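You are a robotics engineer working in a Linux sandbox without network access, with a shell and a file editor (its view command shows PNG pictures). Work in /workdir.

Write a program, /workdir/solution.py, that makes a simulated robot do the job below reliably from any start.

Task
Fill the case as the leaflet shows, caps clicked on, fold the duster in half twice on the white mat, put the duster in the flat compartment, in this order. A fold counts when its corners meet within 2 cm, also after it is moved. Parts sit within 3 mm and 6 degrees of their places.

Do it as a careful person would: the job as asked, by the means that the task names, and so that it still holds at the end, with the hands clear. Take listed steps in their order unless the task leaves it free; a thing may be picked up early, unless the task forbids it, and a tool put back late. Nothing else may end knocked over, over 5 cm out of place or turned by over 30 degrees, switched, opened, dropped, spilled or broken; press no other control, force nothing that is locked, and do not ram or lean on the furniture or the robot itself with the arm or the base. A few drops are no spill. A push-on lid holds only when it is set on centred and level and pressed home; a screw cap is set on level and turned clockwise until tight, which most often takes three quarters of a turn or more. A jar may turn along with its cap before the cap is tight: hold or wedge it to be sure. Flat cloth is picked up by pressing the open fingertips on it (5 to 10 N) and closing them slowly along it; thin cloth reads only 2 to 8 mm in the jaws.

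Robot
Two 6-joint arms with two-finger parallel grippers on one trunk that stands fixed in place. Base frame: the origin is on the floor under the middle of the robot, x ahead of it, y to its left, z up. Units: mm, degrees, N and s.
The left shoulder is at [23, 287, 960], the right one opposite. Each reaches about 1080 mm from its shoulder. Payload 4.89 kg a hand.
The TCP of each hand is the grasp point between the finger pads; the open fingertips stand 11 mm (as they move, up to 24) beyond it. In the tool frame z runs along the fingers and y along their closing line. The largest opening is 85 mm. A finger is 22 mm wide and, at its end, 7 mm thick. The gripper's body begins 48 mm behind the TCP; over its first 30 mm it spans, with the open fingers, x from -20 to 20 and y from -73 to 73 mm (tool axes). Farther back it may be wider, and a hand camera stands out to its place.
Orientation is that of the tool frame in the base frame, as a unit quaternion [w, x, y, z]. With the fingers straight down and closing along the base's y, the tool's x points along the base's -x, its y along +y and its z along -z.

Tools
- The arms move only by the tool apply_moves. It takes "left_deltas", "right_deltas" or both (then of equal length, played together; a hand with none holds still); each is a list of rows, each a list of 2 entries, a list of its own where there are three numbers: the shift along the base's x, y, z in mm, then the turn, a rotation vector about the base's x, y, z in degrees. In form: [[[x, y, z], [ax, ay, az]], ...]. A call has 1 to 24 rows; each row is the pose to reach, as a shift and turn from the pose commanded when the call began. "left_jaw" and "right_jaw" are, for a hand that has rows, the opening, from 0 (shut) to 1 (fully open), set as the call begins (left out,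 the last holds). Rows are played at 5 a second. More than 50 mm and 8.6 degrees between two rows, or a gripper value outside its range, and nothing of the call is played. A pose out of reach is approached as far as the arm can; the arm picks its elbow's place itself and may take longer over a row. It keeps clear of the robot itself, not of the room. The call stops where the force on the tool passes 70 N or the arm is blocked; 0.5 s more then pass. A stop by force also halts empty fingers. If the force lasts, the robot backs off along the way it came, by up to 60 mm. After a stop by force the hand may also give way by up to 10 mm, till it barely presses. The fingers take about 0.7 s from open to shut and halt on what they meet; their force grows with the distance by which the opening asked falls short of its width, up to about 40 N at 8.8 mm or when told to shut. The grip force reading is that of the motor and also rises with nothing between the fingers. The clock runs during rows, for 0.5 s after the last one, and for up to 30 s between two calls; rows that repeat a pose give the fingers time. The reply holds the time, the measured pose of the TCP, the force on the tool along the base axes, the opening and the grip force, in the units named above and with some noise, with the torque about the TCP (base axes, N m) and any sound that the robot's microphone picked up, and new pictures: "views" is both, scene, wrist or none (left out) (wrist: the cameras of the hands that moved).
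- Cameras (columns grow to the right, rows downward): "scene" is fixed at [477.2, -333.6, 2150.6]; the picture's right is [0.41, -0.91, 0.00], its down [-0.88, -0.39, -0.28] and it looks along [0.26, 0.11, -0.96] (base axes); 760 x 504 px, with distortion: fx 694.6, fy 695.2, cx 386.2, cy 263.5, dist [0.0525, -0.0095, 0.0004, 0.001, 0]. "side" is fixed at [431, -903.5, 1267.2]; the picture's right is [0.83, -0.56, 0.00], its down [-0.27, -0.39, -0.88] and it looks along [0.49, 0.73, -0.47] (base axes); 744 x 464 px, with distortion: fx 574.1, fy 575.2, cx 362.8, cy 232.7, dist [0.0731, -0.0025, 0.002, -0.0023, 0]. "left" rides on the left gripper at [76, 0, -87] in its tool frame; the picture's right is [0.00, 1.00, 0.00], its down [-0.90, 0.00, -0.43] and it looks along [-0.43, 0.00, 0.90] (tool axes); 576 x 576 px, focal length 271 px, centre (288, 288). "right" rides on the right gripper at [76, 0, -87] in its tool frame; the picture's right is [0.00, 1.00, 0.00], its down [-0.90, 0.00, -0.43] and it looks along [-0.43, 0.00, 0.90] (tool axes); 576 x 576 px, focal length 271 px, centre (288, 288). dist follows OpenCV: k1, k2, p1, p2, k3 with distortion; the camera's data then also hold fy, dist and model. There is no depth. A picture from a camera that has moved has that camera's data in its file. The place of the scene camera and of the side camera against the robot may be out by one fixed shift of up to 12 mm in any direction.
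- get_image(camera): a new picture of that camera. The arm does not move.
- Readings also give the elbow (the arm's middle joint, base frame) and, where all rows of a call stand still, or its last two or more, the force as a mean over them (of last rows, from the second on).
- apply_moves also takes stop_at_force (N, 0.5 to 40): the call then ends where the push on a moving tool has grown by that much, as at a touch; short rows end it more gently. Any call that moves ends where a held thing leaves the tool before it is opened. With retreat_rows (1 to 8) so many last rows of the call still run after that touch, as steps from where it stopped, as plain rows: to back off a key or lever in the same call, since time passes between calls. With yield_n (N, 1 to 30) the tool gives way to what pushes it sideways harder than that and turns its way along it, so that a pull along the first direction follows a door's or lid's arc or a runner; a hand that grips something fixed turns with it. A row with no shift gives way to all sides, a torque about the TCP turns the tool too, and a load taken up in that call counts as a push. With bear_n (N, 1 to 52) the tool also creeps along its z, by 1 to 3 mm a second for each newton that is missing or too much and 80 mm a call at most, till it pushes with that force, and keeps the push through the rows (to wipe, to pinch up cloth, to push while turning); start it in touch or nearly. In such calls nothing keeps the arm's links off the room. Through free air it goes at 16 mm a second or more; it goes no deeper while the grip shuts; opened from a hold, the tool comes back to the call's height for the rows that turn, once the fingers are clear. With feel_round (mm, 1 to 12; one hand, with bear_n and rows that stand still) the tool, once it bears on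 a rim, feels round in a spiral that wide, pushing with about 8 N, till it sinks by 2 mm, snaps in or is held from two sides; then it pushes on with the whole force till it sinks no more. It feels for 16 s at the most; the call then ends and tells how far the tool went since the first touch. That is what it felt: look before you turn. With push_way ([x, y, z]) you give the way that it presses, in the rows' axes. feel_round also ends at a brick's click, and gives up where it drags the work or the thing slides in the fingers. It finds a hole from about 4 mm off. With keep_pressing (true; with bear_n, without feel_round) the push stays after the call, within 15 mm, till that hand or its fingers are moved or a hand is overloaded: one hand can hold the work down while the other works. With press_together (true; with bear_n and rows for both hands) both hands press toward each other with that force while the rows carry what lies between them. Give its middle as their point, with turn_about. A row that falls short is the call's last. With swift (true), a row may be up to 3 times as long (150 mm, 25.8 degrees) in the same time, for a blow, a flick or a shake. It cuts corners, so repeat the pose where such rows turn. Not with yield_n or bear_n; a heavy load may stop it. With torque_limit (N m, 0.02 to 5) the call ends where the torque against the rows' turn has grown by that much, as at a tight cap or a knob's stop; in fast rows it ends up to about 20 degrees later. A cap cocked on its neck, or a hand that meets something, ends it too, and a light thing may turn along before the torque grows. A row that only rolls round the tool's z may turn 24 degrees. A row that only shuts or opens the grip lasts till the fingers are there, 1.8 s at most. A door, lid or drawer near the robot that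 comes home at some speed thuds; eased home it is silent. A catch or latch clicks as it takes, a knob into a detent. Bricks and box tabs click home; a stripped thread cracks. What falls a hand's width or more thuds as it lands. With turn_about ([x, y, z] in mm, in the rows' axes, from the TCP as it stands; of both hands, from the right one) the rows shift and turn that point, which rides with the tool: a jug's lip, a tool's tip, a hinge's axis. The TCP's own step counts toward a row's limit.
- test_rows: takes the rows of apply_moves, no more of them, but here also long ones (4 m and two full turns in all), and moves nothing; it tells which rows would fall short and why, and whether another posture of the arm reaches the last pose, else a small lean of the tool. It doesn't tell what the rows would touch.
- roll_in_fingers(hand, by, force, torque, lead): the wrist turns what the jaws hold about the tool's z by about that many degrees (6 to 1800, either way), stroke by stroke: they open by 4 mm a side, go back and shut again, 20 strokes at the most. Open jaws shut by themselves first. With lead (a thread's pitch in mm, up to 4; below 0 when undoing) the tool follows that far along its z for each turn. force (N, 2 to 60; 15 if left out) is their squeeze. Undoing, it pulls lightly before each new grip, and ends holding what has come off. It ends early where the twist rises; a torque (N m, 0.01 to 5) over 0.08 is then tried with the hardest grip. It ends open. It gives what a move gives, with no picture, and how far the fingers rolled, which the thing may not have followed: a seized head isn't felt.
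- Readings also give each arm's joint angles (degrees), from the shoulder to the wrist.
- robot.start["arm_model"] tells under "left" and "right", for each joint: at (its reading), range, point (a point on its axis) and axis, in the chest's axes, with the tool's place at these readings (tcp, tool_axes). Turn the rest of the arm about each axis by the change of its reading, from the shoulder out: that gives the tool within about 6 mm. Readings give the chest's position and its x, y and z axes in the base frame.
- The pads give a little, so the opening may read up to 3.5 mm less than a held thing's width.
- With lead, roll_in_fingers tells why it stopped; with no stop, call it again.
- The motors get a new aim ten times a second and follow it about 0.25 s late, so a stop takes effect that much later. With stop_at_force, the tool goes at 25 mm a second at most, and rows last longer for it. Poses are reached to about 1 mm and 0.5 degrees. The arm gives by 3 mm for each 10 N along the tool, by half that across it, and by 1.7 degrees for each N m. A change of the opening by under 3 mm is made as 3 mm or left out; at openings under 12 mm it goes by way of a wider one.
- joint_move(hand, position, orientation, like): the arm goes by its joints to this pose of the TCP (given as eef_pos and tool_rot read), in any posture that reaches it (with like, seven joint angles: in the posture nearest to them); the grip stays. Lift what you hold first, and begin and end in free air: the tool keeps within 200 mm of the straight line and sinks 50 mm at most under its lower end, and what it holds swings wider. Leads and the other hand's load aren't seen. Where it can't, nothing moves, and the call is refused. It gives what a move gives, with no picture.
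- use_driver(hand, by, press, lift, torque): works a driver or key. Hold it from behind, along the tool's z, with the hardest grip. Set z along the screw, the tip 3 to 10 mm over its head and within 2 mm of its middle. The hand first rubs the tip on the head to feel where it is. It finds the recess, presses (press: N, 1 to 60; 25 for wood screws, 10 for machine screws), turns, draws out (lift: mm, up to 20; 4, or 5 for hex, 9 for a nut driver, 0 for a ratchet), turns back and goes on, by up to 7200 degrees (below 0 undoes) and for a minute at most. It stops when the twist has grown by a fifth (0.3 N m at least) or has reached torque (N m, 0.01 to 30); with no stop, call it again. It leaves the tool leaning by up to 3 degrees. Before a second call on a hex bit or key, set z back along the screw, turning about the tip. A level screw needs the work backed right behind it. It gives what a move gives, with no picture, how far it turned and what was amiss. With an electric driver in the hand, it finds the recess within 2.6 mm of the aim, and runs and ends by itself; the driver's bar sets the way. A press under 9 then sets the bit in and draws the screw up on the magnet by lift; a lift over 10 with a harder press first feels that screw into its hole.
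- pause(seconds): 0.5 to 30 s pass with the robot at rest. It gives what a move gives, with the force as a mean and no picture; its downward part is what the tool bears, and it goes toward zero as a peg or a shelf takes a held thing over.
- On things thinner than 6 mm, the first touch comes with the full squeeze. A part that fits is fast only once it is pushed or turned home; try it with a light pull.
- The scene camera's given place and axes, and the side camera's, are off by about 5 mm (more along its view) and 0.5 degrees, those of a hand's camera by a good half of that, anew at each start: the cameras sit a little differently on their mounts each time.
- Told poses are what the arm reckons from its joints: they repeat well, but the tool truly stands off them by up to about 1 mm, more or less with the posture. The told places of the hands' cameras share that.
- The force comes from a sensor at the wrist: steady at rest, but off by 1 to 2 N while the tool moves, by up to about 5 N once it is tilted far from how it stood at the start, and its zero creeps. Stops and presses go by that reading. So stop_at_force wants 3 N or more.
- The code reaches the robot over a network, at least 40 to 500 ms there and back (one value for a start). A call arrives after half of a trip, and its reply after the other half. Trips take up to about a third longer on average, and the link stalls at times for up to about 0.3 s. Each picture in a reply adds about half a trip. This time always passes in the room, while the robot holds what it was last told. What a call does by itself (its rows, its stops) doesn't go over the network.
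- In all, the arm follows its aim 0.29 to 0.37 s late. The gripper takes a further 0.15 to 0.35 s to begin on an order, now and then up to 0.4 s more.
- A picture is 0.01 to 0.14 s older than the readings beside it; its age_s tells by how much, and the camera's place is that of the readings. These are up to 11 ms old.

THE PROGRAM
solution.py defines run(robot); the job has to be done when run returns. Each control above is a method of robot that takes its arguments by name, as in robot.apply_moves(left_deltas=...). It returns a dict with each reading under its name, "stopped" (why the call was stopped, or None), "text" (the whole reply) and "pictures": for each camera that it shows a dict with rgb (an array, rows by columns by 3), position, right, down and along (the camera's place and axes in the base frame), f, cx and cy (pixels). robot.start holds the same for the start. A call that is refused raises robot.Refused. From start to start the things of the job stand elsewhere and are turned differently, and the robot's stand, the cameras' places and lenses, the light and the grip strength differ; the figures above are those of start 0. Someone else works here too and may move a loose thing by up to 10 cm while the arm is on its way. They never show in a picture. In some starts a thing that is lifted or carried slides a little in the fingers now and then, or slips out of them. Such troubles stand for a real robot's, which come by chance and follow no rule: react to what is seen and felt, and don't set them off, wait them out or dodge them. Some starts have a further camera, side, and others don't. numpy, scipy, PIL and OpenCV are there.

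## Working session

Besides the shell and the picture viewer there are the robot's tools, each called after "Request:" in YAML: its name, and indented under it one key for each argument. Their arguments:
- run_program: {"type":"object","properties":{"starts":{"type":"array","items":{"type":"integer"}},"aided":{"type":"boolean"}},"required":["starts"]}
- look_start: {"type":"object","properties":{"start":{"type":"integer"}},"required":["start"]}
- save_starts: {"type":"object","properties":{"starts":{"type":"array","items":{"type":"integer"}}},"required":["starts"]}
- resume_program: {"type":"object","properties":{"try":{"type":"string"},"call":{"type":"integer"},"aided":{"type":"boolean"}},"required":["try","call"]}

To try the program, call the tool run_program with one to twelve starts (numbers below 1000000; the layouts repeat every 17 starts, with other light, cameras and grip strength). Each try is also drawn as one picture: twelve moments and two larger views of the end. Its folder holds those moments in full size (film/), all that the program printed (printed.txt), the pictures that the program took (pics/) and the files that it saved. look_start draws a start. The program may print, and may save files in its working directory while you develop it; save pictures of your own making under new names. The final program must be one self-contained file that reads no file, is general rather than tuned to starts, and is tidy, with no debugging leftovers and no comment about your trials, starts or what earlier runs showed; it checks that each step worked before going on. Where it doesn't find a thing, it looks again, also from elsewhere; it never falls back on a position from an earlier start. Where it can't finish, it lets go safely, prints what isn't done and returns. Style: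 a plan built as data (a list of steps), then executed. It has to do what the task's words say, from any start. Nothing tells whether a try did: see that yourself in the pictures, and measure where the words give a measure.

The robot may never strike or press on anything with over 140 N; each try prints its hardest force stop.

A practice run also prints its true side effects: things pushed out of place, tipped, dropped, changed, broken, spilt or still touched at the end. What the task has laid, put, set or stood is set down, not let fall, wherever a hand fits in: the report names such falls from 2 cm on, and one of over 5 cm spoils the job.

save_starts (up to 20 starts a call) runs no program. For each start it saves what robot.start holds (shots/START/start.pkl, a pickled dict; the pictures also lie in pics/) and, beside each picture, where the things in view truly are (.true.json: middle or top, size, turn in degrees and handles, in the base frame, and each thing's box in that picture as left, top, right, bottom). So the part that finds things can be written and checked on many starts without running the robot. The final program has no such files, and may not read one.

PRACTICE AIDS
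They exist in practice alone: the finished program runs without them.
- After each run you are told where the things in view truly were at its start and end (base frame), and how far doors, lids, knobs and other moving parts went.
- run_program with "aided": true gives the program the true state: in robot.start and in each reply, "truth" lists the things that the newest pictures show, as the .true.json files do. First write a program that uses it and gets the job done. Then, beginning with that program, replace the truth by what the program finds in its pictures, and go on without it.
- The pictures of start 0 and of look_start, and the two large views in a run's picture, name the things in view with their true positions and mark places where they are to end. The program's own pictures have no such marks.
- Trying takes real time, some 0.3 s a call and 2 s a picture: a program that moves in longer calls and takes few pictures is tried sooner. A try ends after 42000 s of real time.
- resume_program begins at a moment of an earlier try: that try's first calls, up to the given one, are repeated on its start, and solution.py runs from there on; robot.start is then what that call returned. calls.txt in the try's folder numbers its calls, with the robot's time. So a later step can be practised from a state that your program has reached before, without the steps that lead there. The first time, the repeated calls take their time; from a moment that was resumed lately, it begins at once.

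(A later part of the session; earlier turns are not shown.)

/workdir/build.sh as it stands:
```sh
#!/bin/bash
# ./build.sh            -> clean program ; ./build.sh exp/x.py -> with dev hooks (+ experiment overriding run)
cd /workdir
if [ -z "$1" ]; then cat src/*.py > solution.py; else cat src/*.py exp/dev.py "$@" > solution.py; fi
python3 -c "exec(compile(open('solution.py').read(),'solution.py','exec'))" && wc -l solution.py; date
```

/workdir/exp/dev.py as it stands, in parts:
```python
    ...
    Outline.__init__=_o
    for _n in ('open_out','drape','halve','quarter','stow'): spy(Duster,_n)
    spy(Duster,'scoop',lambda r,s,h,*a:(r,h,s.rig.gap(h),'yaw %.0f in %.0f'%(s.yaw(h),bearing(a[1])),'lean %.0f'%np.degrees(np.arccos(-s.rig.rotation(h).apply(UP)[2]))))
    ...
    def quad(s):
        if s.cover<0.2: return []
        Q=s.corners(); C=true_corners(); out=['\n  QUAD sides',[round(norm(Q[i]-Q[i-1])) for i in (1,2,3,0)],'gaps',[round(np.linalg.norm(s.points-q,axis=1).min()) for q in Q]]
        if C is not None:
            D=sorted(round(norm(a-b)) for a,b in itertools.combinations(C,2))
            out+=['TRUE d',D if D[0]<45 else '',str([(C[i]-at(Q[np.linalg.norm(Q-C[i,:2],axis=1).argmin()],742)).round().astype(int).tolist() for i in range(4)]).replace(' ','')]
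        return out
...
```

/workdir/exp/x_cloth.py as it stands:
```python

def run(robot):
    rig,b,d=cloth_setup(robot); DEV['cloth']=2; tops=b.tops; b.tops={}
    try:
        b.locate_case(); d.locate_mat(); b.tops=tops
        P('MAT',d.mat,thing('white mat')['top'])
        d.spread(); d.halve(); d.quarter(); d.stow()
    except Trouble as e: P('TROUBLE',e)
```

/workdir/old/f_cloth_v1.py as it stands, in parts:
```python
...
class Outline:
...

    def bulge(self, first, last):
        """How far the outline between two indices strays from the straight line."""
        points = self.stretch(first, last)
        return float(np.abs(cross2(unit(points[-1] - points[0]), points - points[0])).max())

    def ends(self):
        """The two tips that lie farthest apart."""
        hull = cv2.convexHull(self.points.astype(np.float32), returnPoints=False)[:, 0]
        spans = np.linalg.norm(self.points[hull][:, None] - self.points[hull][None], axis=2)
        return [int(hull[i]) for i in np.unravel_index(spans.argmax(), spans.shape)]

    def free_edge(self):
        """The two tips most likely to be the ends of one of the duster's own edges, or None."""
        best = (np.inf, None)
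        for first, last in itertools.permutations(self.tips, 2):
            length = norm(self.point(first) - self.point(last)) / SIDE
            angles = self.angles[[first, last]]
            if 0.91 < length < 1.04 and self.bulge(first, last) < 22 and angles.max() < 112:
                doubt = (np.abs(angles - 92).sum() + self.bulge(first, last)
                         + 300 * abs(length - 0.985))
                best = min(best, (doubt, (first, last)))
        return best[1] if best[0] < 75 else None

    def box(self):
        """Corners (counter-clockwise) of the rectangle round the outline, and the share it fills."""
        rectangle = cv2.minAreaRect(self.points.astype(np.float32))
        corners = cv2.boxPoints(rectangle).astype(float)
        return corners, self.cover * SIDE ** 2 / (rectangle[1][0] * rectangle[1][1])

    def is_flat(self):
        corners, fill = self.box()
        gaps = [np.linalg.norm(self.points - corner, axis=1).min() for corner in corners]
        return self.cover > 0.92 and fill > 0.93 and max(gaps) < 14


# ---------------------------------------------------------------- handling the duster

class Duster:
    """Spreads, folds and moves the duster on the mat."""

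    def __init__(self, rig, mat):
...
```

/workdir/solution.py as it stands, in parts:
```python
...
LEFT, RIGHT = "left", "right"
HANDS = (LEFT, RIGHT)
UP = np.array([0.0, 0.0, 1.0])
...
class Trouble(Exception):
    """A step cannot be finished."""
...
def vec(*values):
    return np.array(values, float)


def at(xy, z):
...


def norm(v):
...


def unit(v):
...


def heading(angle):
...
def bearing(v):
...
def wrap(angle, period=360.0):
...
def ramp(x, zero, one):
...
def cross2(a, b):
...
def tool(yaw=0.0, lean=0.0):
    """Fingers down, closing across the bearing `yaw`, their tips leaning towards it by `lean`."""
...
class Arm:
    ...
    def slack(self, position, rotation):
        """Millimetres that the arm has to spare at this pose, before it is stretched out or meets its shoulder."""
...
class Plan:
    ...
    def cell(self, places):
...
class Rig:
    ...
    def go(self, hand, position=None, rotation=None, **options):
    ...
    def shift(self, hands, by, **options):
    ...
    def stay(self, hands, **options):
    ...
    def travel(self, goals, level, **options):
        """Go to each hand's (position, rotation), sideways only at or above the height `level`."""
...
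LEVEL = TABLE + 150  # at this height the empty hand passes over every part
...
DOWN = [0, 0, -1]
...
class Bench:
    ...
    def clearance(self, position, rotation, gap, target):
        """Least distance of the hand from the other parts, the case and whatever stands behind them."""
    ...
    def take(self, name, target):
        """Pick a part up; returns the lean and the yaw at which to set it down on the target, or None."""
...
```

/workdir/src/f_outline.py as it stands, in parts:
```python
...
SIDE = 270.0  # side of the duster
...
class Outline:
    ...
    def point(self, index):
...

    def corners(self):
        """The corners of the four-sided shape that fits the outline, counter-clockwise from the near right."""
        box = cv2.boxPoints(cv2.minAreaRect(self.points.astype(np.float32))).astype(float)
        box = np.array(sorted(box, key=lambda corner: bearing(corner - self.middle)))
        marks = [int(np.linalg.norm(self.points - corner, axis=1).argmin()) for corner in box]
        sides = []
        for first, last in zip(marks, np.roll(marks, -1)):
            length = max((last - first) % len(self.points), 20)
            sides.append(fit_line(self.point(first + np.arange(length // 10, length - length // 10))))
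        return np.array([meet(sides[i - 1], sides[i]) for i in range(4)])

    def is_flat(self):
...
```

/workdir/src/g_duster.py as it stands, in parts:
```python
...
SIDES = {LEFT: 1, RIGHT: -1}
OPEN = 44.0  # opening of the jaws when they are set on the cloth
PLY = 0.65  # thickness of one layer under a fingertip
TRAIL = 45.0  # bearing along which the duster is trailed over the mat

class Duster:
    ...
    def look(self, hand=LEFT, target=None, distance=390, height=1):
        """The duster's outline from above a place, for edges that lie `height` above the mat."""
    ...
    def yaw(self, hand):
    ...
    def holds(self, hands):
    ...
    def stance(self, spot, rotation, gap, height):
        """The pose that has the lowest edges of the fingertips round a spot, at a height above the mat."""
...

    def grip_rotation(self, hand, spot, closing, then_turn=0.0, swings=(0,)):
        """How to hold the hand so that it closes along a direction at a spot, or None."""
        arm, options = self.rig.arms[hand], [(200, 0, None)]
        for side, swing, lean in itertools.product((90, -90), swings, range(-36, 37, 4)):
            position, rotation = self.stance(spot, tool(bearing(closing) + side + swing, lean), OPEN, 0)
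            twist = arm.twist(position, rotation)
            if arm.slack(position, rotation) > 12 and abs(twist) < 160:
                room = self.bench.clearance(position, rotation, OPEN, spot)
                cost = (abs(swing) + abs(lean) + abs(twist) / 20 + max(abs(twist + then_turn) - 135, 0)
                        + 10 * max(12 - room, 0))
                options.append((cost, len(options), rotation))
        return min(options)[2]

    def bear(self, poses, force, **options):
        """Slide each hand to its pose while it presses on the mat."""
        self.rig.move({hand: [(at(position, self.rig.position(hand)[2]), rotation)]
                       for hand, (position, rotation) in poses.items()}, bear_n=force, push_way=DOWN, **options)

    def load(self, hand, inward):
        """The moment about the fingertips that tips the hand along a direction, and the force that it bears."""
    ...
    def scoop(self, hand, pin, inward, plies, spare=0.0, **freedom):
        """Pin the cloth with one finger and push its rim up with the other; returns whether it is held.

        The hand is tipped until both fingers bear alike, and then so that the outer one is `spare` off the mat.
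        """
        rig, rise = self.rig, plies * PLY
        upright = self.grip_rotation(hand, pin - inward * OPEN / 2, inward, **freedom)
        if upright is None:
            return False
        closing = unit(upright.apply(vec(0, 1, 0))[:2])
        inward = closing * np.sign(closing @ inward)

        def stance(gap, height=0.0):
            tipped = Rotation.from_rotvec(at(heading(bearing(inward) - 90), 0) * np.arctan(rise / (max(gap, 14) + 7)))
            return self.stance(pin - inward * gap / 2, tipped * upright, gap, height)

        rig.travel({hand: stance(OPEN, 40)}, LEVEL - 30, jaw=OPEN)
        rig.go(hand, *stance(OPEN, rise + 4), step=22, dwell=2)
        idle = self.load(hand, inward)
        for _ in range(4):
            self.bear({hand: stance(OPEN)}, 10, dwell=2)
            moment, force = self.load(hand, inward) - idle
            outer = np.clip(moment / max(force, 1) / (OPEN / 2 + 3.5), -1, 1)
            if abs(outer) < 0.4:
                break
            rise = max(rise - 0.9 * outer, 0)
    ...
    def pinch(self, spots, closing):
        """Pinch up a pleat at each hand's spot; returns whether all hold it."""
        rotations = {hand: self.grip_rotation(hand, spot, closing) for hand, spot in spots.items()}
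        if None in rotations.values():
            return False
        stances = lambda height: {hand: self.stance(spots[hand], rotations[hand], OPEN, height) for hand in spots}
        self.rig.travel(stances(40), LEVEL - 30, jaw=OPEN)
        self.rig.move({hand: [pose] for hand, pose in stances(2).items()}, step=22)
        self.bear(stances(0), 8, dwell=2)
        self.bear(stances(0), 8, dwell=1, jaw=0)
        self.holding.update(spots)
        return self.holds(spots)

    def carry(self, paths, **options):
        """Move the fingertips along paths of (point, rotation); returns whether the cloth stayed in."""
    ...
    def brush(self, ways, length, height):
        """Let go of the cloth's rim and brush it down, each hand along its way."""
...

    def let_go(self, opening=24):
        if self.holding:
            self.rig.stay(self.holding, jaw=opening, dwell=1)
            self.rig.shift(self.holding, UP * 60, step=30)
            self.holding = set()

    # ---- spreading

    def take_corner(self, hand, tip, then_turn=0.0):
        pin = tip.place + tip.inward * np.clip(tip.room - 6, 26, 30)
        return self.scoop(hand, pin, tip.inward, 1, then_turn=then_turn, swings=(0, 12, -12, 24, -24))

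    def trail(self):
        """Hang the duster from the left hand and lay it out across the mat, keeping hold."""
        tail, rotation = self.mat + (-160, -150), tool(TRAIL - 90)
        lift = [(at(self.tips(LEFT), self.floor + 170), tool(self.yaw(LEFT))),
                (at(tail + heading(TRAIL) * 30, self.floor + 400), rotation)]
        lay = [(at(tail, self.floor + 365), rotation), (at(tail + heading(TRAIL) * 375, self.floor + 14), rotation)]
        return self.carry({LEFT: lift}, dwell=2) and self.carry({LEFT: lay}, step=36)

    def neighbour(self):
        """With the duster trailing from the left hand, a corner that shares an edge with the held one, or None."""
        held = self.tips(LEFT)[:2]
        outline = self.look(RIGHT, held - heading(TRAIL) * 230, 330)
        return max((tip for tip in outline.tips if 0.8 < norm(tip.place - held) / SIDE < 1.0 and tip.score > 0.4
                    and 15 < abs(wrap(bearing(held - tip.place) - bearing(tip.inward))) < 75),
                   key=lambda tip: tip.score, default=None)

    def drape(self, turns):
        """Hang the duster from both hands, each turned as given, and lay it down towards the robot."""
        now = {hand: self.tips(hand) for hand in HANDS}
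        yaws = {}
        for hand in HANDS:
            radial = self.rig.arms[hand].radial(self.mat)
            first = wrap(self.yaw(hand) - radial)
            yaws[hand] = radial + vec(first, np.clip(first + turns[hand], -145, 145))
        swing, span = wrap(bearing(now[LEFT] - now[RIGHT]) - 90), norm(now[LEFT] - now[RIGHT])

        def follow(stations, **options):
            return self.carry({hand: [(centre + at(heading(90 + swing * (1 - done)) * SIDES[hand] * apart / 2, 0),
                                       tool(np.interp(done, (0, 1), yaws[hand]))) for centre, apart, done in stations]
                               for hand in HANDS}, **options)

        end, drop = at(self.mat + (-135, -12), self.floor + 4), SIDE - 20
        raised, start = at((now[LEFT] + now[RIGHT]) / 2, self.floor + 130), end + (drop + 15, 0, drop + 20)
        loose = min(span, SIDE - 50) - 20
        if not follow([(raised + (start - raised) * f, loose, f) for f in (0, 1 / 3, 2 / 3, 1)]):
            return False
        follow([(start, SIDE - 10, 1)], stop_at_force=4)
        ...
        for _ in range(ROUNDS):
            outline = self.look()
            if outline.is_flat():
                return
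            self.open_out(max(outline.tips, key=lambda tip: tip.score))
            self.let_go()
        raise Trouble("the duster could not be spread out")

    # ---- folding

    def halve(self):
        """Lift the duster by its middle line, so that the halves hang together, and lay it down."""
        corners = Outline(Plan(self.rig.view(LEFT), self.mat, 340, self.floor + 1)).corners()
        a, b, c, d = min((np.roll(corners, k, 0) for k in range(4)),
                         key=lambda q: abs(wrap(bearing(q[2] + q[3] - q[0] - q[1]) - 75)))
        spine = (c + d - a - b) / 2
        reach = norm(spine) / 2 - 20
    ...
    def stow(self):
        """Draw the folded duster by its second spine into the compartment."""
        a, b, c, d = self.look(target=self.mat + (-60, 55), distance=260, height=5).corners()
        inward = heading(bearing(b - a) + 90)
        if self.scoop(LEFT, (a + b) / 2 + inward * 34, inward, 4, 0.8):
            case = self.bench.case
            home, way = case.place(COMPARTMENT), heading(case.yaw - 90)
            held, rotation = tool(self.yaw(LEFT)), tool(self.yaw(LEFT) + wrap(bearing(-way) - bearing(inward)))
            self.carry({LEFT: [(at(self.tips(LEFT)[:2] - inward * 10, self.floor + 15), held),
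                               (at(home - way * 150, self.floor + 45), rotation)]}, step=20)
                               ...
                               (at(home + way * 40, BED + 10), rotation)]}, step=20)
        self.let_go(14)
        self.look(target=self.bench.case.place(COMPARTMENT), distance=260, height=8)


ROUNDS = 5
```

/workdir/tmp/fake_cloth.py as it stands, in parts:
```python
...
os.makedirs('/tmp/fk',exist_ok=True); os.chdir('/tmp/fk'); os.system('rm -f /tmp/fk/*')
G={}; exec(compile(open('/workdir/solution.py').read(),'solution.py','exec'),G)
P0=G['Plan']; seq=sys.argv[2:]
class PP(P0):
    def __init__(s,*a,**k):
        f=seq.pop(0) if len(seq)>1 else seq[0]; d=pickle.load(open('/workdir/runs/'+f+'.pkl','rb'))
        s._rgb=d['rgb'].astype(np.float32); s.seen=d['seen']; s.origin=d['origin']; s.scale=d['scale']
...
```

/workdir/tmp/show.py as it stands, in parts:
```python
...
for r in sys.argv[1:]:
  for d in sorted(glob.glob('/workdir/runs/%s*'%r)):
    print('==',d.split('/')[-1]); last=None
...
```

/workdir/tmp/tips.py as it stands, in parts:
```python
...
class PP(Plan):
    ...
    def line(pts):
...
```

View /workdir/tmp/m.png

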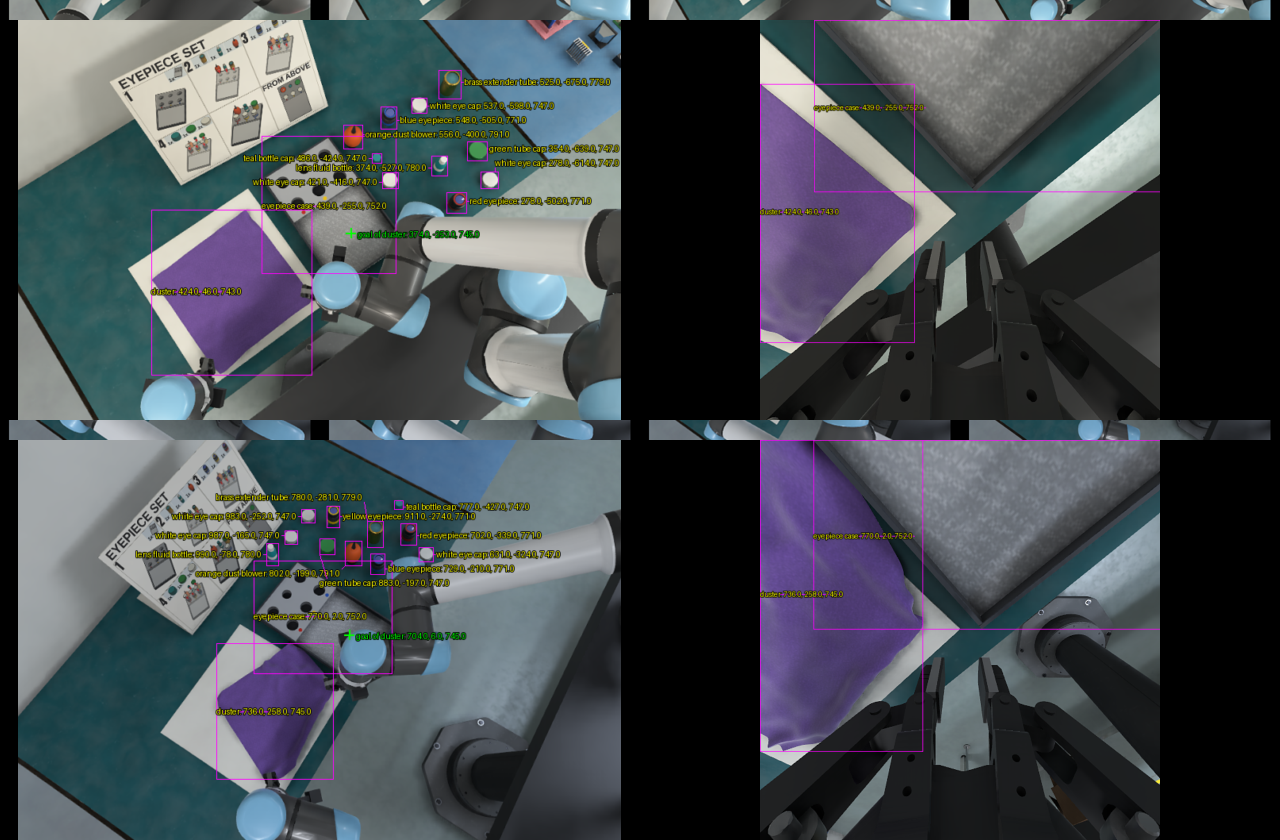

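```bash
cd /workdir && python3 - <<'E'
s=open('src/f_outline.py').read()
s=s.replace('''    def corners(self):''','''    def bulge(self, first, last):
        """How far the outline between two indices strays from the straight line."""
        points = self.point(np.arange(first, first + (last - first) % len(self.points) + 1))
        return float(np.abs(cross2(unit(points[-1] - points[0]), points - points[0])).max())

    def edges(self):
        """(likelihood, first tip, last tip) for what may be whole edges of the duster, counter-clockwise."""
        found = []
        for first, last in itertools.permutations(self.tips, 2):
            chord = last.place - first.place
            askew = max(abs(wrap(bearing(tip.inward) - bearing(chord) - angle))
                        for tip, angle in ((first, 45), (last, 135)))
            fit = (ramp(norm(chord) / SIDE, 0.82, 0.97) * ramp(norm(chord) / SIDE, 1.08, 1.03) * ramp(askew, 40, 10)
                   * ramp(self.bulge(first.index, last.index), 50, 10))
            found.append((fit * np.sqrt((0.25 + first.score) * (0.25 + last.score)), first, last))
        return [edge for edge in found if edge[0] > 0.15]

    def farthest(self, place):
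        return self.tip(int(np.linalg.norm(self.points - place, axis=1).argmax()))

    def neighbour(self, held, least):
        """The tip that is most likely to share an edge with a corner that is held at a place, or None."""
        return max((tip for tip in self.tips if 0.78 < norm(tip.place - held) / SIDE < 1.0 and tip.score >= least
                    and 15 < abs(wrap(bearing(held - tip.place) - bearing(tip.inward))) < 75),
                   key=lambda tip: tip.score, default=None)

    def flank(self, held):
        """Where to pin the cloth, and from which way, to get hold of it to one side of the diagonal from `held`."""
        tail = self.farthest(held)
        axis, flanks = unit(tail.place - held), []
        for way in (1, -1):
            indices = tail.index + way * np.arange(200)
            inside = np.linalg.norm(self.point(indices) - held, axis=1) < min(norm(tail.place - held) - 45, 290)
            index = indices[inside.argmax()]
            flanks.append((way * cross2(axis, self.point(index) - held), index))
        (narrow, _), (_, index) = sorted(flanks)
        inward = heading(bearing(self.point(index + 14) - self.point(index - 14)) + 90)
        doubled = narrow < 18  # both edges then lie on this side, and only the upper one is wanted
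        return self.point(index) + inward * (54 if doubled else 29), inward

    def corners(self):''')
open('src/f_outline.py','w').write(s)

s=open('src/g_duster.py').read()
a=s.index('    def grip_rotation'); b=s.index('    def bear(')
s=s[:a]+'''    def grip_rotation(self, hand, spot, closing, then_turn=0.0, swings=(0,)):
        """(cost, rotation) for closing the hand along a direction at a spot; no rotation if it cannot be done."""
        arm, options = self.rig.arms[hand], [(200, 0, None)]
        for side, swing, lean in itertools.product((90, -90), swings, range(-36, 37, 4)):
            position, rotation = self.stance(spot, tool(bearing(closing) + side + swing, lean), OPEN, 0)
            twist = arm.twist(position, rotation)
            if arm.slack(position, rotation) > 12 and abs(twist) < 160:
                room = self.bench.clearance(position, rotation, OPEN, spot)
                cost = (abs(swing) + abs(lean) + abs(twist) / 20 + max(abs(twist + then_turn) - 135, 0)
                        + 10 * max(12 - room, 0) + 200 * (room < 2))
                options.append((cost, len(options), rotation))
        return min(options)[::2]

'''+s[b:]
s=s.replace('''        upright = self.grip_rotation(hand, pin - inward * OPEN / 2, inward, **freedom)
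''','''        _, upright = self.grip_rotation(hand, pin - inward * OPEN / 2, inward, **freedom)
''')
s=s.replace('''        rig.travel({hand: stance(OPEN, 40)}, LEVEL - 30, jaw=OPEN)
        rig.go(''','''        if rig.travel({hand: stance(OPEN, 40)}, LEVEL - 30, jaw=OPEN):
            return False
        rig.go(''')
s=s.replace("self.grip_rotation(hand, spot, closing) for","self.grip_rotation(hand, spot, closing)[1] for")
s=s.replace('''    def let_go(self, opening=24):
        if self.holding:
            self.rig.stay(self.holding, jaw=opening, dwell=1)
            self.rig.shift(self.holding, UP * 60, step=30)
            self.holding = set()
''','''    def let_go(self, hands=HANDS, opening=24):
        hands = [hand for hand in hands if hand in self.holding]
        if hands:
            self.rig.stay(hands, jaw=opening, dwell=1)
            self.rig.shift(hands, UP * 60, step=30)
            self.holding.difference_update(hands)
''').replace("self.let_go(14)","self.let_go(opening=14)")
a=s.index('    def take_corner'); b=s.index('    # ---- folding')
s=s[:a]+'''    def take_corner(self, hand, tip, then_turn=0.0):
        return self.scoop(hand, tip.place + tip.inward * 28, tip.inward, 1, then_turn=then_turn, swings=SWINGS)

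    def trail(self):
        """Hang the duster from the left hand and lay it out across the mat, keeping hold."""
        tail, rotation = self.mat + (-160, -150), tool(TRAIL - 90)
        lift = [(at(self.tips(LEFT), self.floor + 170), tool(self.yaw(LEFT))),
                (at(tail + heading(TRAIL) * 30, self.floor + 400), rotation)]
        lay = [(at(tail, self.floor + 365), rotation), (at(tail + heading(TRAIL) * 375, self.floor + 14), rotation)]
        return self.carry({LEFT: lift}, dwell=2) and self.carry({LEFT: lay}, step=36)

    def drape(self, turns, width, drop, way, end):
        """Hang the duster from both hands and lay it down, away from the robot (way 1) or towards it (-1).

        Each hand turns as given. They end round the point `end`, at most `width` apart; the cloth hangs `drop` down.
        """
        now, yaws = {hand: self.tips(hand) for hand in HANDS}, {}
        for hand in HANDS:
            radial = self.rig.arms[hand].radial(self.mat)
            first = wrap(self.yaw(hand) - radial)
            yaws[hand] = radial + vec(first, np.clip(first + turns[hand], -145, 145))
        swing, span = wrap(bearing(now[LEFT] - now[RIGHT]) - 90), norm(now[LEFT] - now[RIGHT])

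        def follow(stations, **options):
            return self.carry({hand: [(centre + at(heading(90 + swing * (1 - done)) * SIDES[hand] * apart / 2, 0),
                                       tool(np.interp(done, (0, 1), yaws[hand]))) for centre, apart, done in stations]
                               for hand in HANDS}, **options)

        raised = at((now[LEFT] + now[RIGHT]) / 2, self.floor + 130)
        start = at(end[:2] - (way * (drop + 15), 0), self.floor + drop + 25)
        if not follow([(raised + (start - raised) * f, min(span, width - 40) - 20, f) for f in (0, 1 / 3, 2 / 3, 1)]):
            return False
        follow([(start, width, 1)], stop_at_force=4)
        span = norm(self.tips(LEFT) - self.tips(RIGHT)) - 9
        return self.holds(HANDS) and follow([(start + (way * 12, 0, -25), span, 1), (end - (way * 20, 0, 0), span, 1),
                                             (end, span, 1)], step=34)

    def lay_flat(self, turns):
        """Lay the duster out from two corners; then open the jaws away from it and brush the corners down."""
        if not self.drape(turns, SIDE - 8, SIDE - 20, -1, at(self.mat + (-135, -8), self.floor + 4)):
            return
        ways = {hand: heading(180 - 45 * SIDES[hand]) for hand in HANDS}
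        self.rig.stay(HANDS, bear_n=4, push_way=DOWN, dwell=1)
        for gap in (12, 24):
            self.bear({hand: (self.rig.position(hand) + at(way * 6, 0), None) for hand, way in ways.items()},
                      4, jaw=gap, dwell=1)
        self.brush(ways, 40, 4)

    @staticmethod
    def corner_turn(hand, edge, inward, side):
        """How far a hand that holds a corner has to turn for `lay_flat`.

        `edge` runs from the right hand to the left; `inward` is the bearing at which the cloth leaves the fingers,
        and `side` is 1 where it lies to the left of the edge, else -1.
        """
        along = bearing(-SIDES[hand] * edge)
        return wrap(90 - bearing(edge)) - SIDES[hand] * (45 + 90 * side) - wrap(inward - along)

    def open_by_edge(self, outline):
        """Lay the duster out from both ends of one of its edges; returns whether there was one to take."""
        options = [(150, 0, None, None)]
        for (likely, *ends), side in itertools.product(outline.edges(), (1, -1)):
            tips = dict(zip((RIGHT, LEFT), ends[::side]))
            edge = tips[LEFT].place - tips[RIGHT].place
            swing = abs(wrap(bearing(edge) - 90))
            turns = {hand: self.corner_turn(hand, edge, bearing(tip.inward), side) for hand, tip in tips.items()}
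            if swing < 115:
                effort = sum(self.grip_rotation(hand, tip.place, tip.inward, turns[hand], SWINGS)[0]
                             for hand, tip in tips.items())
                options.append((effort + swing / 8 - 40 * np.log(likely), len(options), tips, turns))
        _, _, tips, turns = min(options)
        if tips and all(self.take_corner(hand, tips[hand], turns[hand]) for hand in HANDS):
            self.lay_flat(turns)
        return bool(tips)

    def open_by_corner(self, tip):
        """Lay the duster out from one tip and, if that is a corner, from the next corner too.

        Returns where the tip was left if it was none: the point farthest from there then is a corner.
        """
        if not (self.take_corner(LEFT, tip) and self.trail()):
            return None
        held, facing, own_side = self.tips(LEFT)[:2], TRAIL + 180, None
        outline = self.look(RIGHT, held - heading(TRAIL) * 230, 330)
        tail = outline.farthest(held).place
        if norm(tail - held) < 1.14 * SIDE:
            return held
        corner = outline.neighbour(held, 0.3)
        if not corner:
            pin, inward = outline.flank(held)
            swing, own_side = wrap(90 - bearing(held - pin)), -np.sign(cross2(held - tail, inward))
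            if not (self.scoop(RIGHT, pin, inward, 1, then_turn=swing, swings=SWINGS)
                    and self.drape(dict.fromkeys(HANDS, swing), norm(held - pin) + 30, 215, 1,
                                   at(self.mat + (65, 25), self.floor + 40))):
                return None
            self.let_go([RIGHT], OPEN)
            held, facing, own_side = self.tips(LEFT)[:2], facing + swing, -own_side
            corner = self.look(RIGHT, self.mat + (-70, 0), 330).neighbour(held, 0.0)
        if corner:
            edge = held - corner.place
            side = np.sign(cross2(edge, corner.inward))
            turns = {LEFT: self.corner_turn(LEFT, edge, facing, own_side or side),
                     RIGHT: self.corner_turn(RIGHT, edge, bearing(corner.inward), side)}
            if self.take_corner(RIGHT, corner, turns[RIGHT]):
                self.lay_flat(turns)
        return None

    def spread(self):
        """Work the duster flat on the mat."""
        dropped, tries = None, 0
        for _ in range(ROUNDS):
            outline = self.look()
            if outline.is_flat():
                return
            if outline.cover > 0.65 and tries < 2 and self.open_by_edge(outline):
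                dropped, tries = None, tries + 1
            else:
                tip = max(outline.tips, key=lambda tip: tip.score) if dropped is None else outline.farthest(dropped)
                dropped, tries = self.open_by_corner(tip), 0
            self.let_go()
        raise Trouble("the duster could not be spread out")

'''+s[b:]
s=s.replace("TRAIL = 45.0","SWINGS = (0, 12, -12, 24, -24)  # by how much the jaws may close askew on a corner\nTRAIL = 45.0")
s=s.replace("swing, own_side = wrap(90 - bearing(held - pin)), -np.sign(cross2(held - tail, inward))","swing = wrap(90 - bearing(held - pin))").replace("facing + swing, -own_side","facing + swing, -np.sign(cross2(held - tail, inward))")
s=s.replace("            held, facing, own_side = self.tips(LEFT)[:2], facing + swing, -np.sign(cross2(held - tail, inward))","            own_side = -np.sign(cross2(held - tail, inward))\n            held, facing = self.tips(LEFT)[:2], facing + swing")
open('src/g_duster.py','w').write(s)
d=open('exp/dev.py').read()
d=d.replace("('open_out','drape',","('open_by_edge','open_by_corner','lay_flat','drape',")
open('exp/dev.py','w').write(d)
E
cat > tmp/t24.py <<'E'
import sys,glob,pickle,cv2,numpy as np
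G={}; exec(compile(open('/workdir/solution.py').read().split('# =====')[0],'solution.py','exec'),G)
class PP(G['Plan']):
    def __init__(s,d): s._rgb=d['rgb'].astype(np.float32); s.seen=d['seen']; s.origin=d['origin']; s.scale=d['scale']
    rgb=property(lambda s:s._rgb)
ims=[]
for f in sys.argv[1:]:
    d=pickle.load(open('/workdir/runs/'+f+'.pkl','rb')); p=PP(d); o=G['Outline'](p)
    held=p.origin+340+230*G['heading'](45); pin,inw=o.flank(held); t=o.farthest(held); n=o.neighbour(held,0.3)
    im=d['rgb'][:,:,::-1].copy(); c=lambda q:tuple(p.cell(q).round().astype(int).tolist()); e=G['heading'](G['bearing'](inw)+90)*11
    for k in (0,44): cv2.line(im,c(pin-inw*k-e),c(pin-inw*k+e),(0,255,255),4)
    for q in d['true']: cv2.circle(im,c(q),4,(0,0,255),-1)
    im=np.ascontiguousarray(im.transpose(1,0,2)[::-1,::-1])[140:500,140:500].copy()
    cv2.putText(im,'%d %s'%(G['norm'](t.place-held),'N' if n else ''),(220,30),0,0.9,(255,0,0),2); ims.append(im)
while len(ims)%5: ims.append(ims[0]*0)
cv2.imwrite('/workdir/tmp/m.png',cv2.resize(np.vstack([np.hstack(ims[i:i+5]) for i in range(0,len(ims),5)]),None,fx=.75,fy=.75))
E
./build.sh exp/x_cloth.py; python3 tmp/t24.py 030_start2/o{037,057,076,094,112} 030_start14/o{034,054,072,089,106} 030_start3/o{035,052,071,090,107}
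```

```text
1570 solution.py
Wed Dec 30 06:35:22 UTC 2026
```

View /workdir/tmp/m.png

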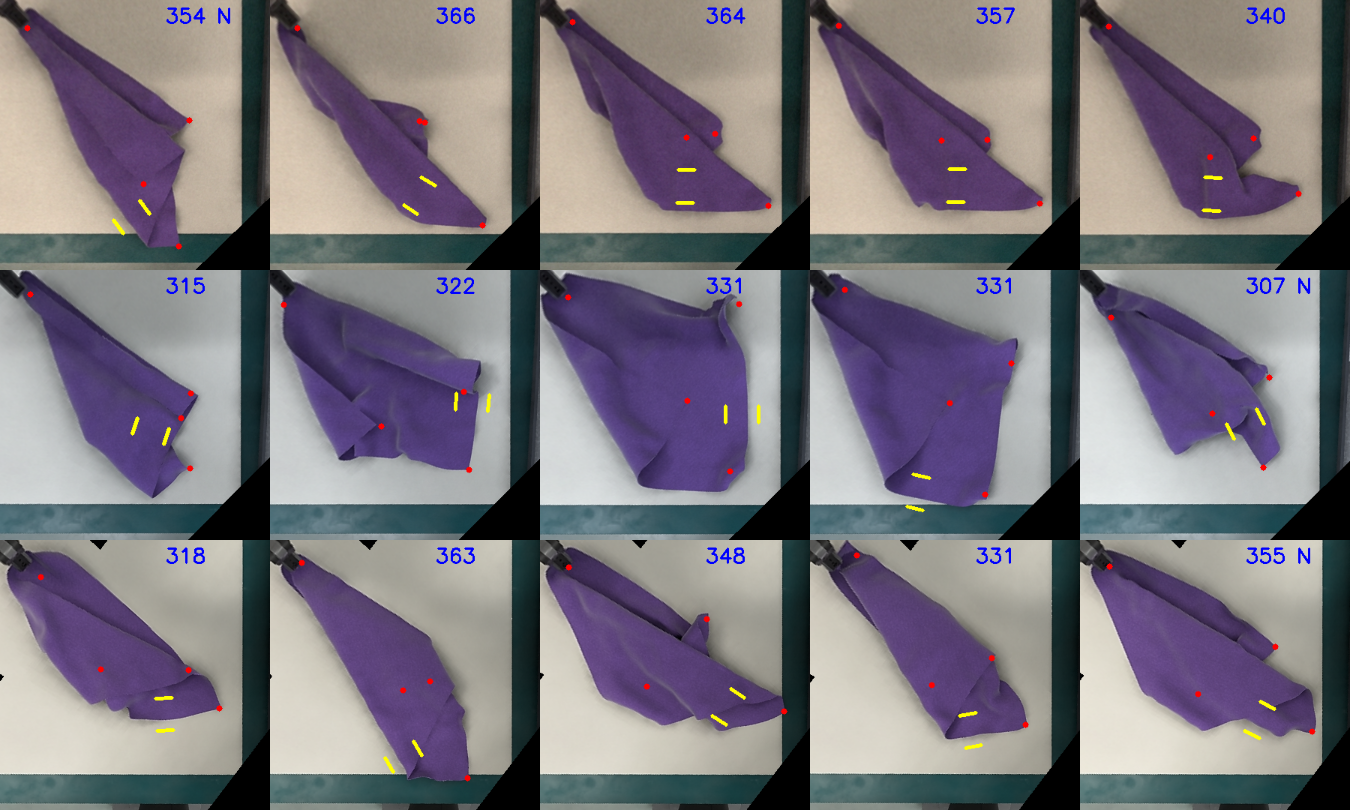

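```bash
cd /workdir && python3 tmp/fake_cloth.py 2 030_start2/o022 030_start2/o076 030_start2/o037 030_start14/o077 030_start2/o037 011_start7/o035 2>&1 | tail -3; grep -E '=====|TROUB|scoop \(|drape/' /tmp/fk/log.txt | sed 's/\[\[.*\]\]//; s/F\[0 0 0\]//g' | cut -c1-110 | head -30; sed -i 's/^ROUNDS = 5/ROUNDS = 6/' src/g_duster.py; ./build.sh exp/x_cloth.py
```

```text
===== open_by_corner []
  >> scoop (True, 'left', 1.6, 'yaw 71 in 161', 'lean 2')
  >> scoop (True, 'right', 1.6, 'yaw 89 in -1', 'lean 2')
===== drape [276.262354658498, 215, 1]
#23 t=44 r=0 drape/carry  l[ 575.   383.1 1006. ]  g1.6/0 r[ 575.   166.9 1006. ]  g1.6/0  0.22 z798 
#24 t=45 r=0 drape/carry  l[ 575.   413.1 1006. ]  g1.6/0 r[ 575.   136.9 1006. ]  g1.6/0  0.22 z798 
#25 t=48 r=0 drape/carry  l[805.  408.6 806. ]  g1.6/0 r[801.7 138.9 805.6]  g1.6/0  0.22 z798 
===== open_by_edge []
  >> scoop (True, 'left', 1.6, 'yaw -10 in -100', 'lean 2')
  >> scoop (True, 'right', 1.6, 'yaw 60 in -30', 'lean 8')
===== lay_flat []
===== drape [262.0, 250.0, -1]
#51 t=93 r=1 drape/carry  l[ 870.  343. 1041.]  g1.6/0 r[ 859.   133.4 1036.9]  g1.6/0  0.22 z798 
#52 t=94 r=1 drape/carry  l[ 870.  373. 1041.]  g1.6/0 r[ 860.   104.4 1037.8]  g1.6/0  0.22 z798 
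#53 t=98 r=1 drape/carry  l[605.  368.5 770. ]  g1.6/0 r[605.  115.5 770. ]  g1.6/0  0.22 z798 
===== open_by_corner []
  >> scoop (True, 'left', 1.6, 'yaw -39 in 51', 'lean 2')
  >> scoop (True, 'right', 1.6, 'yaw 42 in 132', 'lean 4')
===== lay_flat []
===== drape [262.0, 250.0, -1]
#83 t=152 r=1 drape/carry  l[ 870.   339.2 1041. ]  g1.6/0 r[ 859.   137.1 1036.9]  g1.6/0  0.22 z798 
#84 t=153 r=1 drape/carry  l[ 870.  373. 1041.]  g1.6/0 r[ 860.   104.4 1037.8]  g1.6/0  0.22 z798 
#85 t=156 r=1 drape/carry  l[605.  368.5 770. ]  g1.6/0 r[605.  115.5 770. ]  g1.6/0  0.22 z798 
===== halve []
===== quarter []
  >> scoop (True, 'left', 1.6, 'yaw -3 in 87', 'lean 4')
===== stow []
  >> scoop (True, 'left', 1.6, 'yaw -3 in 87', 'lean 5')
1570 solution.py
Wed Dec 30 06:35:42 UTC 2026
```

Request:
run_program:
  starts: [2,14,9]
  aided: true

```text
start 2: the program ran to its end; ended at 457 s after 225 calls; force stops 0; side effects: none; picture: runs/031_start2/film.png
truly, at the start (base frame, mm): eyepiece case middle [764.0, -46.0, 752.0], turned -93.0 degrees; red eyepiece middle [867.0, -246.0, 771.0], turned 109.0 degrees; yellow eyepiece middle [614.0, -194.0, 771.0], turned 170.0 degrees; blue eyepiece middle [718.0, -220.0, 771.0], turned -8.0 degrees; brass extender tube middle [647.0, -425.0, 779.0], turned 129.0 degrees; lens fluid bottle middle [716.0, -460.0, 780.0], turned -49.0 degrees; orange dust blower middle [795.0, -255.0, 791.0], turned 131.0 degrees; white eye cap middle [867.0, -346.0, 747.0], turned 74.0 degrees; white eye cap middle [803.0, -464.0, 747.0], turned -20.0 degrees; white eye cap middle [957.0, -351.0, 747.0], turned -157.0 degrees; green tube cap middle [676.0, -324.0, 747.0], turned 45.0 degrees; teal bottle cap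 middle [584.0, -329.0, 747.0], turned 177.0 degrees; duster middle [703.0, 275.0, 757.0], its own corners [[680.0, 369.0, 743.0], [696.0, 294.0, 742.0], [772.0, 164.0, 743.0], [765.0, 194.0, 743.0]], 22% lying open; white mat top [740.0, 250.0, 742.0], turned -90.0 degrees; flat compartment top [698.0, -43.0, 745.0], turned -93.0 degrees
truly, at the end (base frame, mm): eyepiece case middle [764.0, -46.0, 752.0], turned -93.0 degrees; red eyepiece middle [867.0, -246.0, 771.0], turned 109.0 degrees; yellow eyepiece middle [614.0, -194.0, 771.0], turned 170.0 degrees; blue eyepiece middle [718.0, -220.0, 771.0], turned -8.0 degrees; brass extender tube middle [647.0, -425.0, 779.0], turned 129.0 degrees; lens fluid bottle middle [716.0, -460.0, 780.0], turned -49.0 degrees; orange dust blower middle [795.0, -255.0, 791.0], turned 131.0 degrees; white eye cap middle [867.0, -346.0, 747.0], turned 74.0 degrees; white eye cap middle [803.0, -464.0, 747.0], turned -20.0 degrees; white eye cap middle [957.0, -351.0, 747.0], turned -157.0 degrees; green tube cap middle [676.0, -324.0, 747.0], turned 45.0 degrees; teal bottle cap middle [584.0, -329.0, 747.0], turned 177.0 degrees; duster middle [711.0, 245.0, 745.0], its own corners [[594.0, 376.0, 743.0], [836.0, 374.0, 751.0], [848.0, 109.0, 748.0], [596.0, 135.0, 743.0]], 92% lying open; white mat top [740.0, 250.0, 742.0], turned -90.0 degrees; flat compartment top [698.0, -43.0, 745.0], turned -93.0 degrees

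start 14: the program ran to its end; ended at 185 s after 98 calls; force stops 0; side effects: none; picture: runs/031_start14/film.png
truly, at the start (base frame, mm): eyepiece case middle [770.0, 2.0, 752.0], turned -93.0 degrees; red eyepiece middle [702.0, -339.0, 771.0], turned -43.0 degrees; yellow eyepiece middle [911.0, -274.0, 771.0], turned -66.0 degrees; blue eyepiece middle [729.0, -210.0, 771.0], turned -66.0 degrees; brass extender tube middle [780.0, -281.0, 779.0], turned 109.0 degrees; lens fluid bottle middle [990.0, -78.0, 780.0], turned -49.0 degrees; orange dust blower middle [802.0, -199.0, 791.0], turned -25.0 degrees; white eye cap middle [983.0, -252.0, 747.0], turned 128.0 degrees; white eye cap middle [987.0, -165.0, 747.0], turned 166.0 degrees; white eye cap middle [631.0, -324.0, 747.0], turned -80.0 degrees; green tube cap middle [883.0, -197.0, 747.0], turned -11.0 degrees; teal bottle cap middle [777.0, -427.0, 747.0], turned 159.0 degrees; duster middle [806.0, 282.0, 758.0], its own corners [[766.0, 352.0, 743.0], [803.0, 287.0, 743.0], [890.0, 177.0, 743.0], [769.0, 248.0, 743.0]], 21% lying open; white mat top [790.0, 300.0, 742.0], turned -90.0 degrees; flat compartment top [704.0, 6.0, 745.0], turned -93.0 degrees
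truly, at the end (base frame, mm): eyepiece case middle [770.0, 2.0, 752.0], turned -93.0 degrees; red eyepiece middle [702.0, -339.0, 771.0], turned -43.0 degrees; yellow eyepiece middle [911.0, -274.0, 771.0], turned -66.0 degrees; blue eyepiece middle [729.0, -210.0, 771.0], turned -66.0 degrees; brass extender tube middle [780.0, -281.0, 779.0], turned 109.0 degrees; lens fluid bottle middle [990.0, -78.0, 780.0], turned -49.0 degrees; orange dust blower middle [802.0, -199.0, 791.0], turned -25.0 degrees; white eye cap middle [983.0, -252.0, 747.0], turned 128.0 degrees; white eye cap middle [987.0, -165.0, 747.0], turned 166.0 degrees; white eye cap middle [631.0, -324.0, 747.0], turned -80.0 degrees; green tube cap middle [883.0, -197.0, 747.0], turned -11.0 degrees; teal bottle cap middle [777.0, -427.0, 747.0], turned 159.0 degrees; duster middle [704.0, 12.0, 752.0], its own corners [[742.0, 76.0, 749.0], [747.0, 33.0, 760.0], [764.0, 95.0, 755.0], [770.0, 80.0, 746.0]], 26% lying open; white mat top [790.0, 300.0, 742.0], turned -90.0 degrees; flat compartment top [704.0, 6.0, 745.0], turned -93.0 degrees; eyepiece leaflet middle [1138.0, 11.0, 873.0], turned -92.0 degrees

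start 9: the program ran to its end; ended at 423 s after 189 calls; force stops 0; side effects: none; picture: runs/031_start9/film.png
truly, at the start (base frame, mm): eyepiece case middle [778.0, -107.0, 752.0], turned -90.0 degrees; red eyepiece middle [643.0, -353.0, 771.0], turned -162.0 degrees; yellow eyepiece middle [746.0, -294.0, 771.0], turned 19.0 degrees; blue eyepiece middle [684.0, -515.0, 771.0], turned -82.0 degrees; brass extender tube middle [712.0, -406.0, 779.0], turned 133.0 degrees; lens fluid bottle middle [645.0, -262.0, 780.0], turned 43.0 degrees; orange dust blower middle [842.0, -304.0, 791.0], turned 114.0 degrees; white eye cap middle [853.0, -410.0, 747.0], turned -128.0 degrees; white eye cap middle [747.0, -527.0, 747.0], turned -79.0 degrees; white eye cap middle [827.0, -480.0, 747.0], turned 3.0 degrees; green tube cap middle [572.0, -299.0, 747.0], turned -48.0 degrees; teal bottle cap middle [585.0, -396.0, 747.0], turned -65.0 degrees; duster middle [761.0, 246.0, 763.0], its own corners [[758.0, 330.0, 743.0], [792.0, 251.0, 743.0], [798.0, 130.0, 743.0], [719.0, 229.0, 742.0]], 19% lying open; white mat top [740.0, 200.0, 742.0], turned -90.0 degrees; flat compartment top [712.0, -107.0, 745.0], turned -90.0 degrees
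truly, at the end (base frame, mm): eyepiece case middle [778.0, -107.0, 752.0], turned -90.0 degrees; red eyepiece middle [643.0, -353.0, 771.0], turned -162.0 degrees; yellow eyepiece middle [746.0, -294.0, 771.0], turned 19.0 degrees; blue eyepiece middle [684.0, -515.0, 771.0], turned -82.0 degrees; brass extender tube middle [712.0, -406.0, 779.0], turned 133.0 degrees; lens fluid bottle middle [645.0, -262.0, 780.0], turned 43.0 degrees; orange dust blower middle [842.0, -304.0, 791.0], turned 114.0 degrees; white eye cap middle [853.0, -410.0, 747.0], turned -128.0 degrees; white eye cap middle [747.0, -527.0, 747.0], turned -79.0 degrees; white eye cap middle [827.0, -480.0, 747.0], turned 3.0 degrees; green tube cap middle [572.0, -299.0, 747.0], turned -48.0 degrees; teal bottle cap middle [585.0, -396.0, 747.0], turned -65.0 degrees; duster middle [706.0, -98.0, 750.0], its own corners [[765.0, -35.0, 765.0], [754.0, -58.0, 760.0], [773.0, -59.0, 746.0], [771.0, -24.0, 746.0]], 26% lying open; white mat top [740.0, 200.0, 742.0], turned -90.0 degrees; flat compartment top [712.0, -107.0, 745.0], turned -90.0 degrees; eyepiece leaflet middle [1084.0, -104.0, 873.0], turned -96.0 degrees
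```

```bash
cd /workdir; cat > tmp/sum.py <<'E'
import sys,re,glob,os,subprocess
fs=[]
for r in sys.argv[1:]:
  for d in sorted(glob.glob('/workdir/runs/%s*'%r)):
    print('==',d.split('/')[-1]); out=''; big=False
    for l in open(d+'/log.txt'):
        l=l.rstrip()
        if l.startswith('OUTLINE'):
            w=l.split(); big=float(w[3])>0.85 or folded if 'folded' in dir() else float(w[3])>0.85; out+=' [%s %.2f]'%(w[1],float(w[3]))
        elif 'QUAD' in l and big: out+=re.sub(r', ',',',l.replace('  QUAD sides','').replace('TRUE d ',''))
        elif l.startswith('====='):
            n=l.split()[1]
            if n in('open_by_edge','open_by_corner','halve','quarter','stow','unfold'): out+='\n'+n; folded=n in('halve','quarter','stow')
            elif n=='lay_flat': out+=' flat'
            elif n=='drape' and l.endswith(' 1]'): out+=' widen'
            elif n!='drape': out+=' '+n
        elif '>> scoop' in l:
            m=re.search(r"\((\w+), '(\w)\w+', ([\d.]+)",l); out+=' %s%s%s'%(m[2].upper(),m[3],'' if m[1]=='True' else '!')
        elif '>> pinch' in l: out+=' '+l.split('pinch')[1]
        elif 'TROUB' in l or l.startswith('NOTE'): out+='\n'+l
        elif l.startswith('#') and ('STOP' in l and not re.search(r'hand\): force$',l) or 'would' in l or 'short' in l): out+=' <<%s %s>>'%(l.split()[0],l[l.find('STOP'):][:90])
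    print(out); folded=False
    fs+=sorted(glob.glob(d+'/o*.png'))[-int(os.environ.get('N',99)):]
if os.environ.get('N')!='0': subprocess.run(['python3','/workdir/tmp/mont.py','/workdir/tmp/m.png',os.environ.get('C','7'),os.environ.get('S','0.4')]+fs)
E
python3 tmp/sum.py 031
```

```text
== 031_start14
 [o022 0.19]
open_by_corner L1.5 [o037 0.40] R2.5 flat [o057 0.97] [272,262,266,267] gaps [10,3,4,8]  [[1,-3,2],[14,10,13],[7,1,2],[3,-1,1]]
halve [o058 0.97] [272,262,266,267] gaps [10,3,4,8]  [[1,-3,2],[13,10,13],[7,1,2],[3,-1,1]]  (True, [4.5, 7.5])
quarter [o069 0.49] [130,282,133,269] gaps [1,17,5,2] [16,39,235,248,273,285] [[-18,-2,12],[-12,35,1],[-4,1,7],[2,-12,1]] L2.5
stow [o084 0.27] [138,147,129,146] gaps [8,1,3,2] [16,30,35,46,49,56] [[-29,-10,3],[-18,-53,15],[-1,0,8],[6,-13,1]] L4.5 [o098 0.26] [132,150,131,139] gaps [3,1,5,2] [18,28,30,45,54,64] [[-24,-24,7],[-19,-67,18],[-2,-5,13],[4,-20,4]]
== 031_start2
 [o022 0.21]
open_by_corner L1.6 [o037 0.43] R1.9 flat [o060 0.47]
open_by_corner L6.8 [o074 0.46] R4.3 widen [o091 0.68] [o095 0.65]
open_by_corner L4.3 <<#106 STOP 4 (left hand): the held thing left the tool>> [o110 0.64]
open_by_corner L1.9 [o125 0.35] R2.9 widen [o142 0.39] [o146 0.35]
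open_by_corner L1.9 [o161 0.29] R2.4 widen [o176 0.29] R1.6 flat [o196 0.86] [257,264,231,249] gaps [4,5,9,4]  [[-9,18,2],[-5,-5,8],[3,2,4],[7,15,1]]
open_by_edge L2.9 R1.9 flat
TROUBLE the duster could not be spread out
== 031_start9
 [o022 0.20]
open_by_corner L3.3 [o036 0.38] [o040 0.38]
open_by_corner L2.2 [o052 0.38] R3.7 widen [o068 0.69] R1.5 flat [o088 0.84]
open_by_edge L1.9 R1.5 flat [o118 0.94] [252,270,261,264] gaps [1,7,4,1]  [[-16,4,12],[-7,4,9],[-6,-3,12],[-4,-9,17]]
open_by_edge L1.5 R2.2 flat [o147 0.98] [270,269,270,264] gaps [8,6,14,4]  [[1,1,1],[4,4,2],[3,2,4],[-16,-12,1]]
halve [o148 0.98] [270,268,270,264] gaps [8,6,14,4]  [[1,1,1],[4,4,2],[3,2,4],[-16,-12,1]]  (True, [1.9, 1.9])
quarter [o159 0.48] [127,271,133,264] gaps [1,8,11,2] [9,14,257,260,267,270] [[-2,-1,1],[-11,9,6],[-11,-2,8],[-5,-5,2]] L6.7
stow [o175 0.26] [138,149,129,135] gaps [2,12,1,4] [18,18,21,22,27,32] [[-5,-9,26],[-11,-25,20],[-2,-29,1],[-13,-15,1]] L6.7 [o189 0.25] [135,145,137,127] gaps [2,10,6,3] [23,24,26,32,35,41] [[-6,-13,23],[-17,-36,18],[2,-37,4],[0,-2,4]]
```

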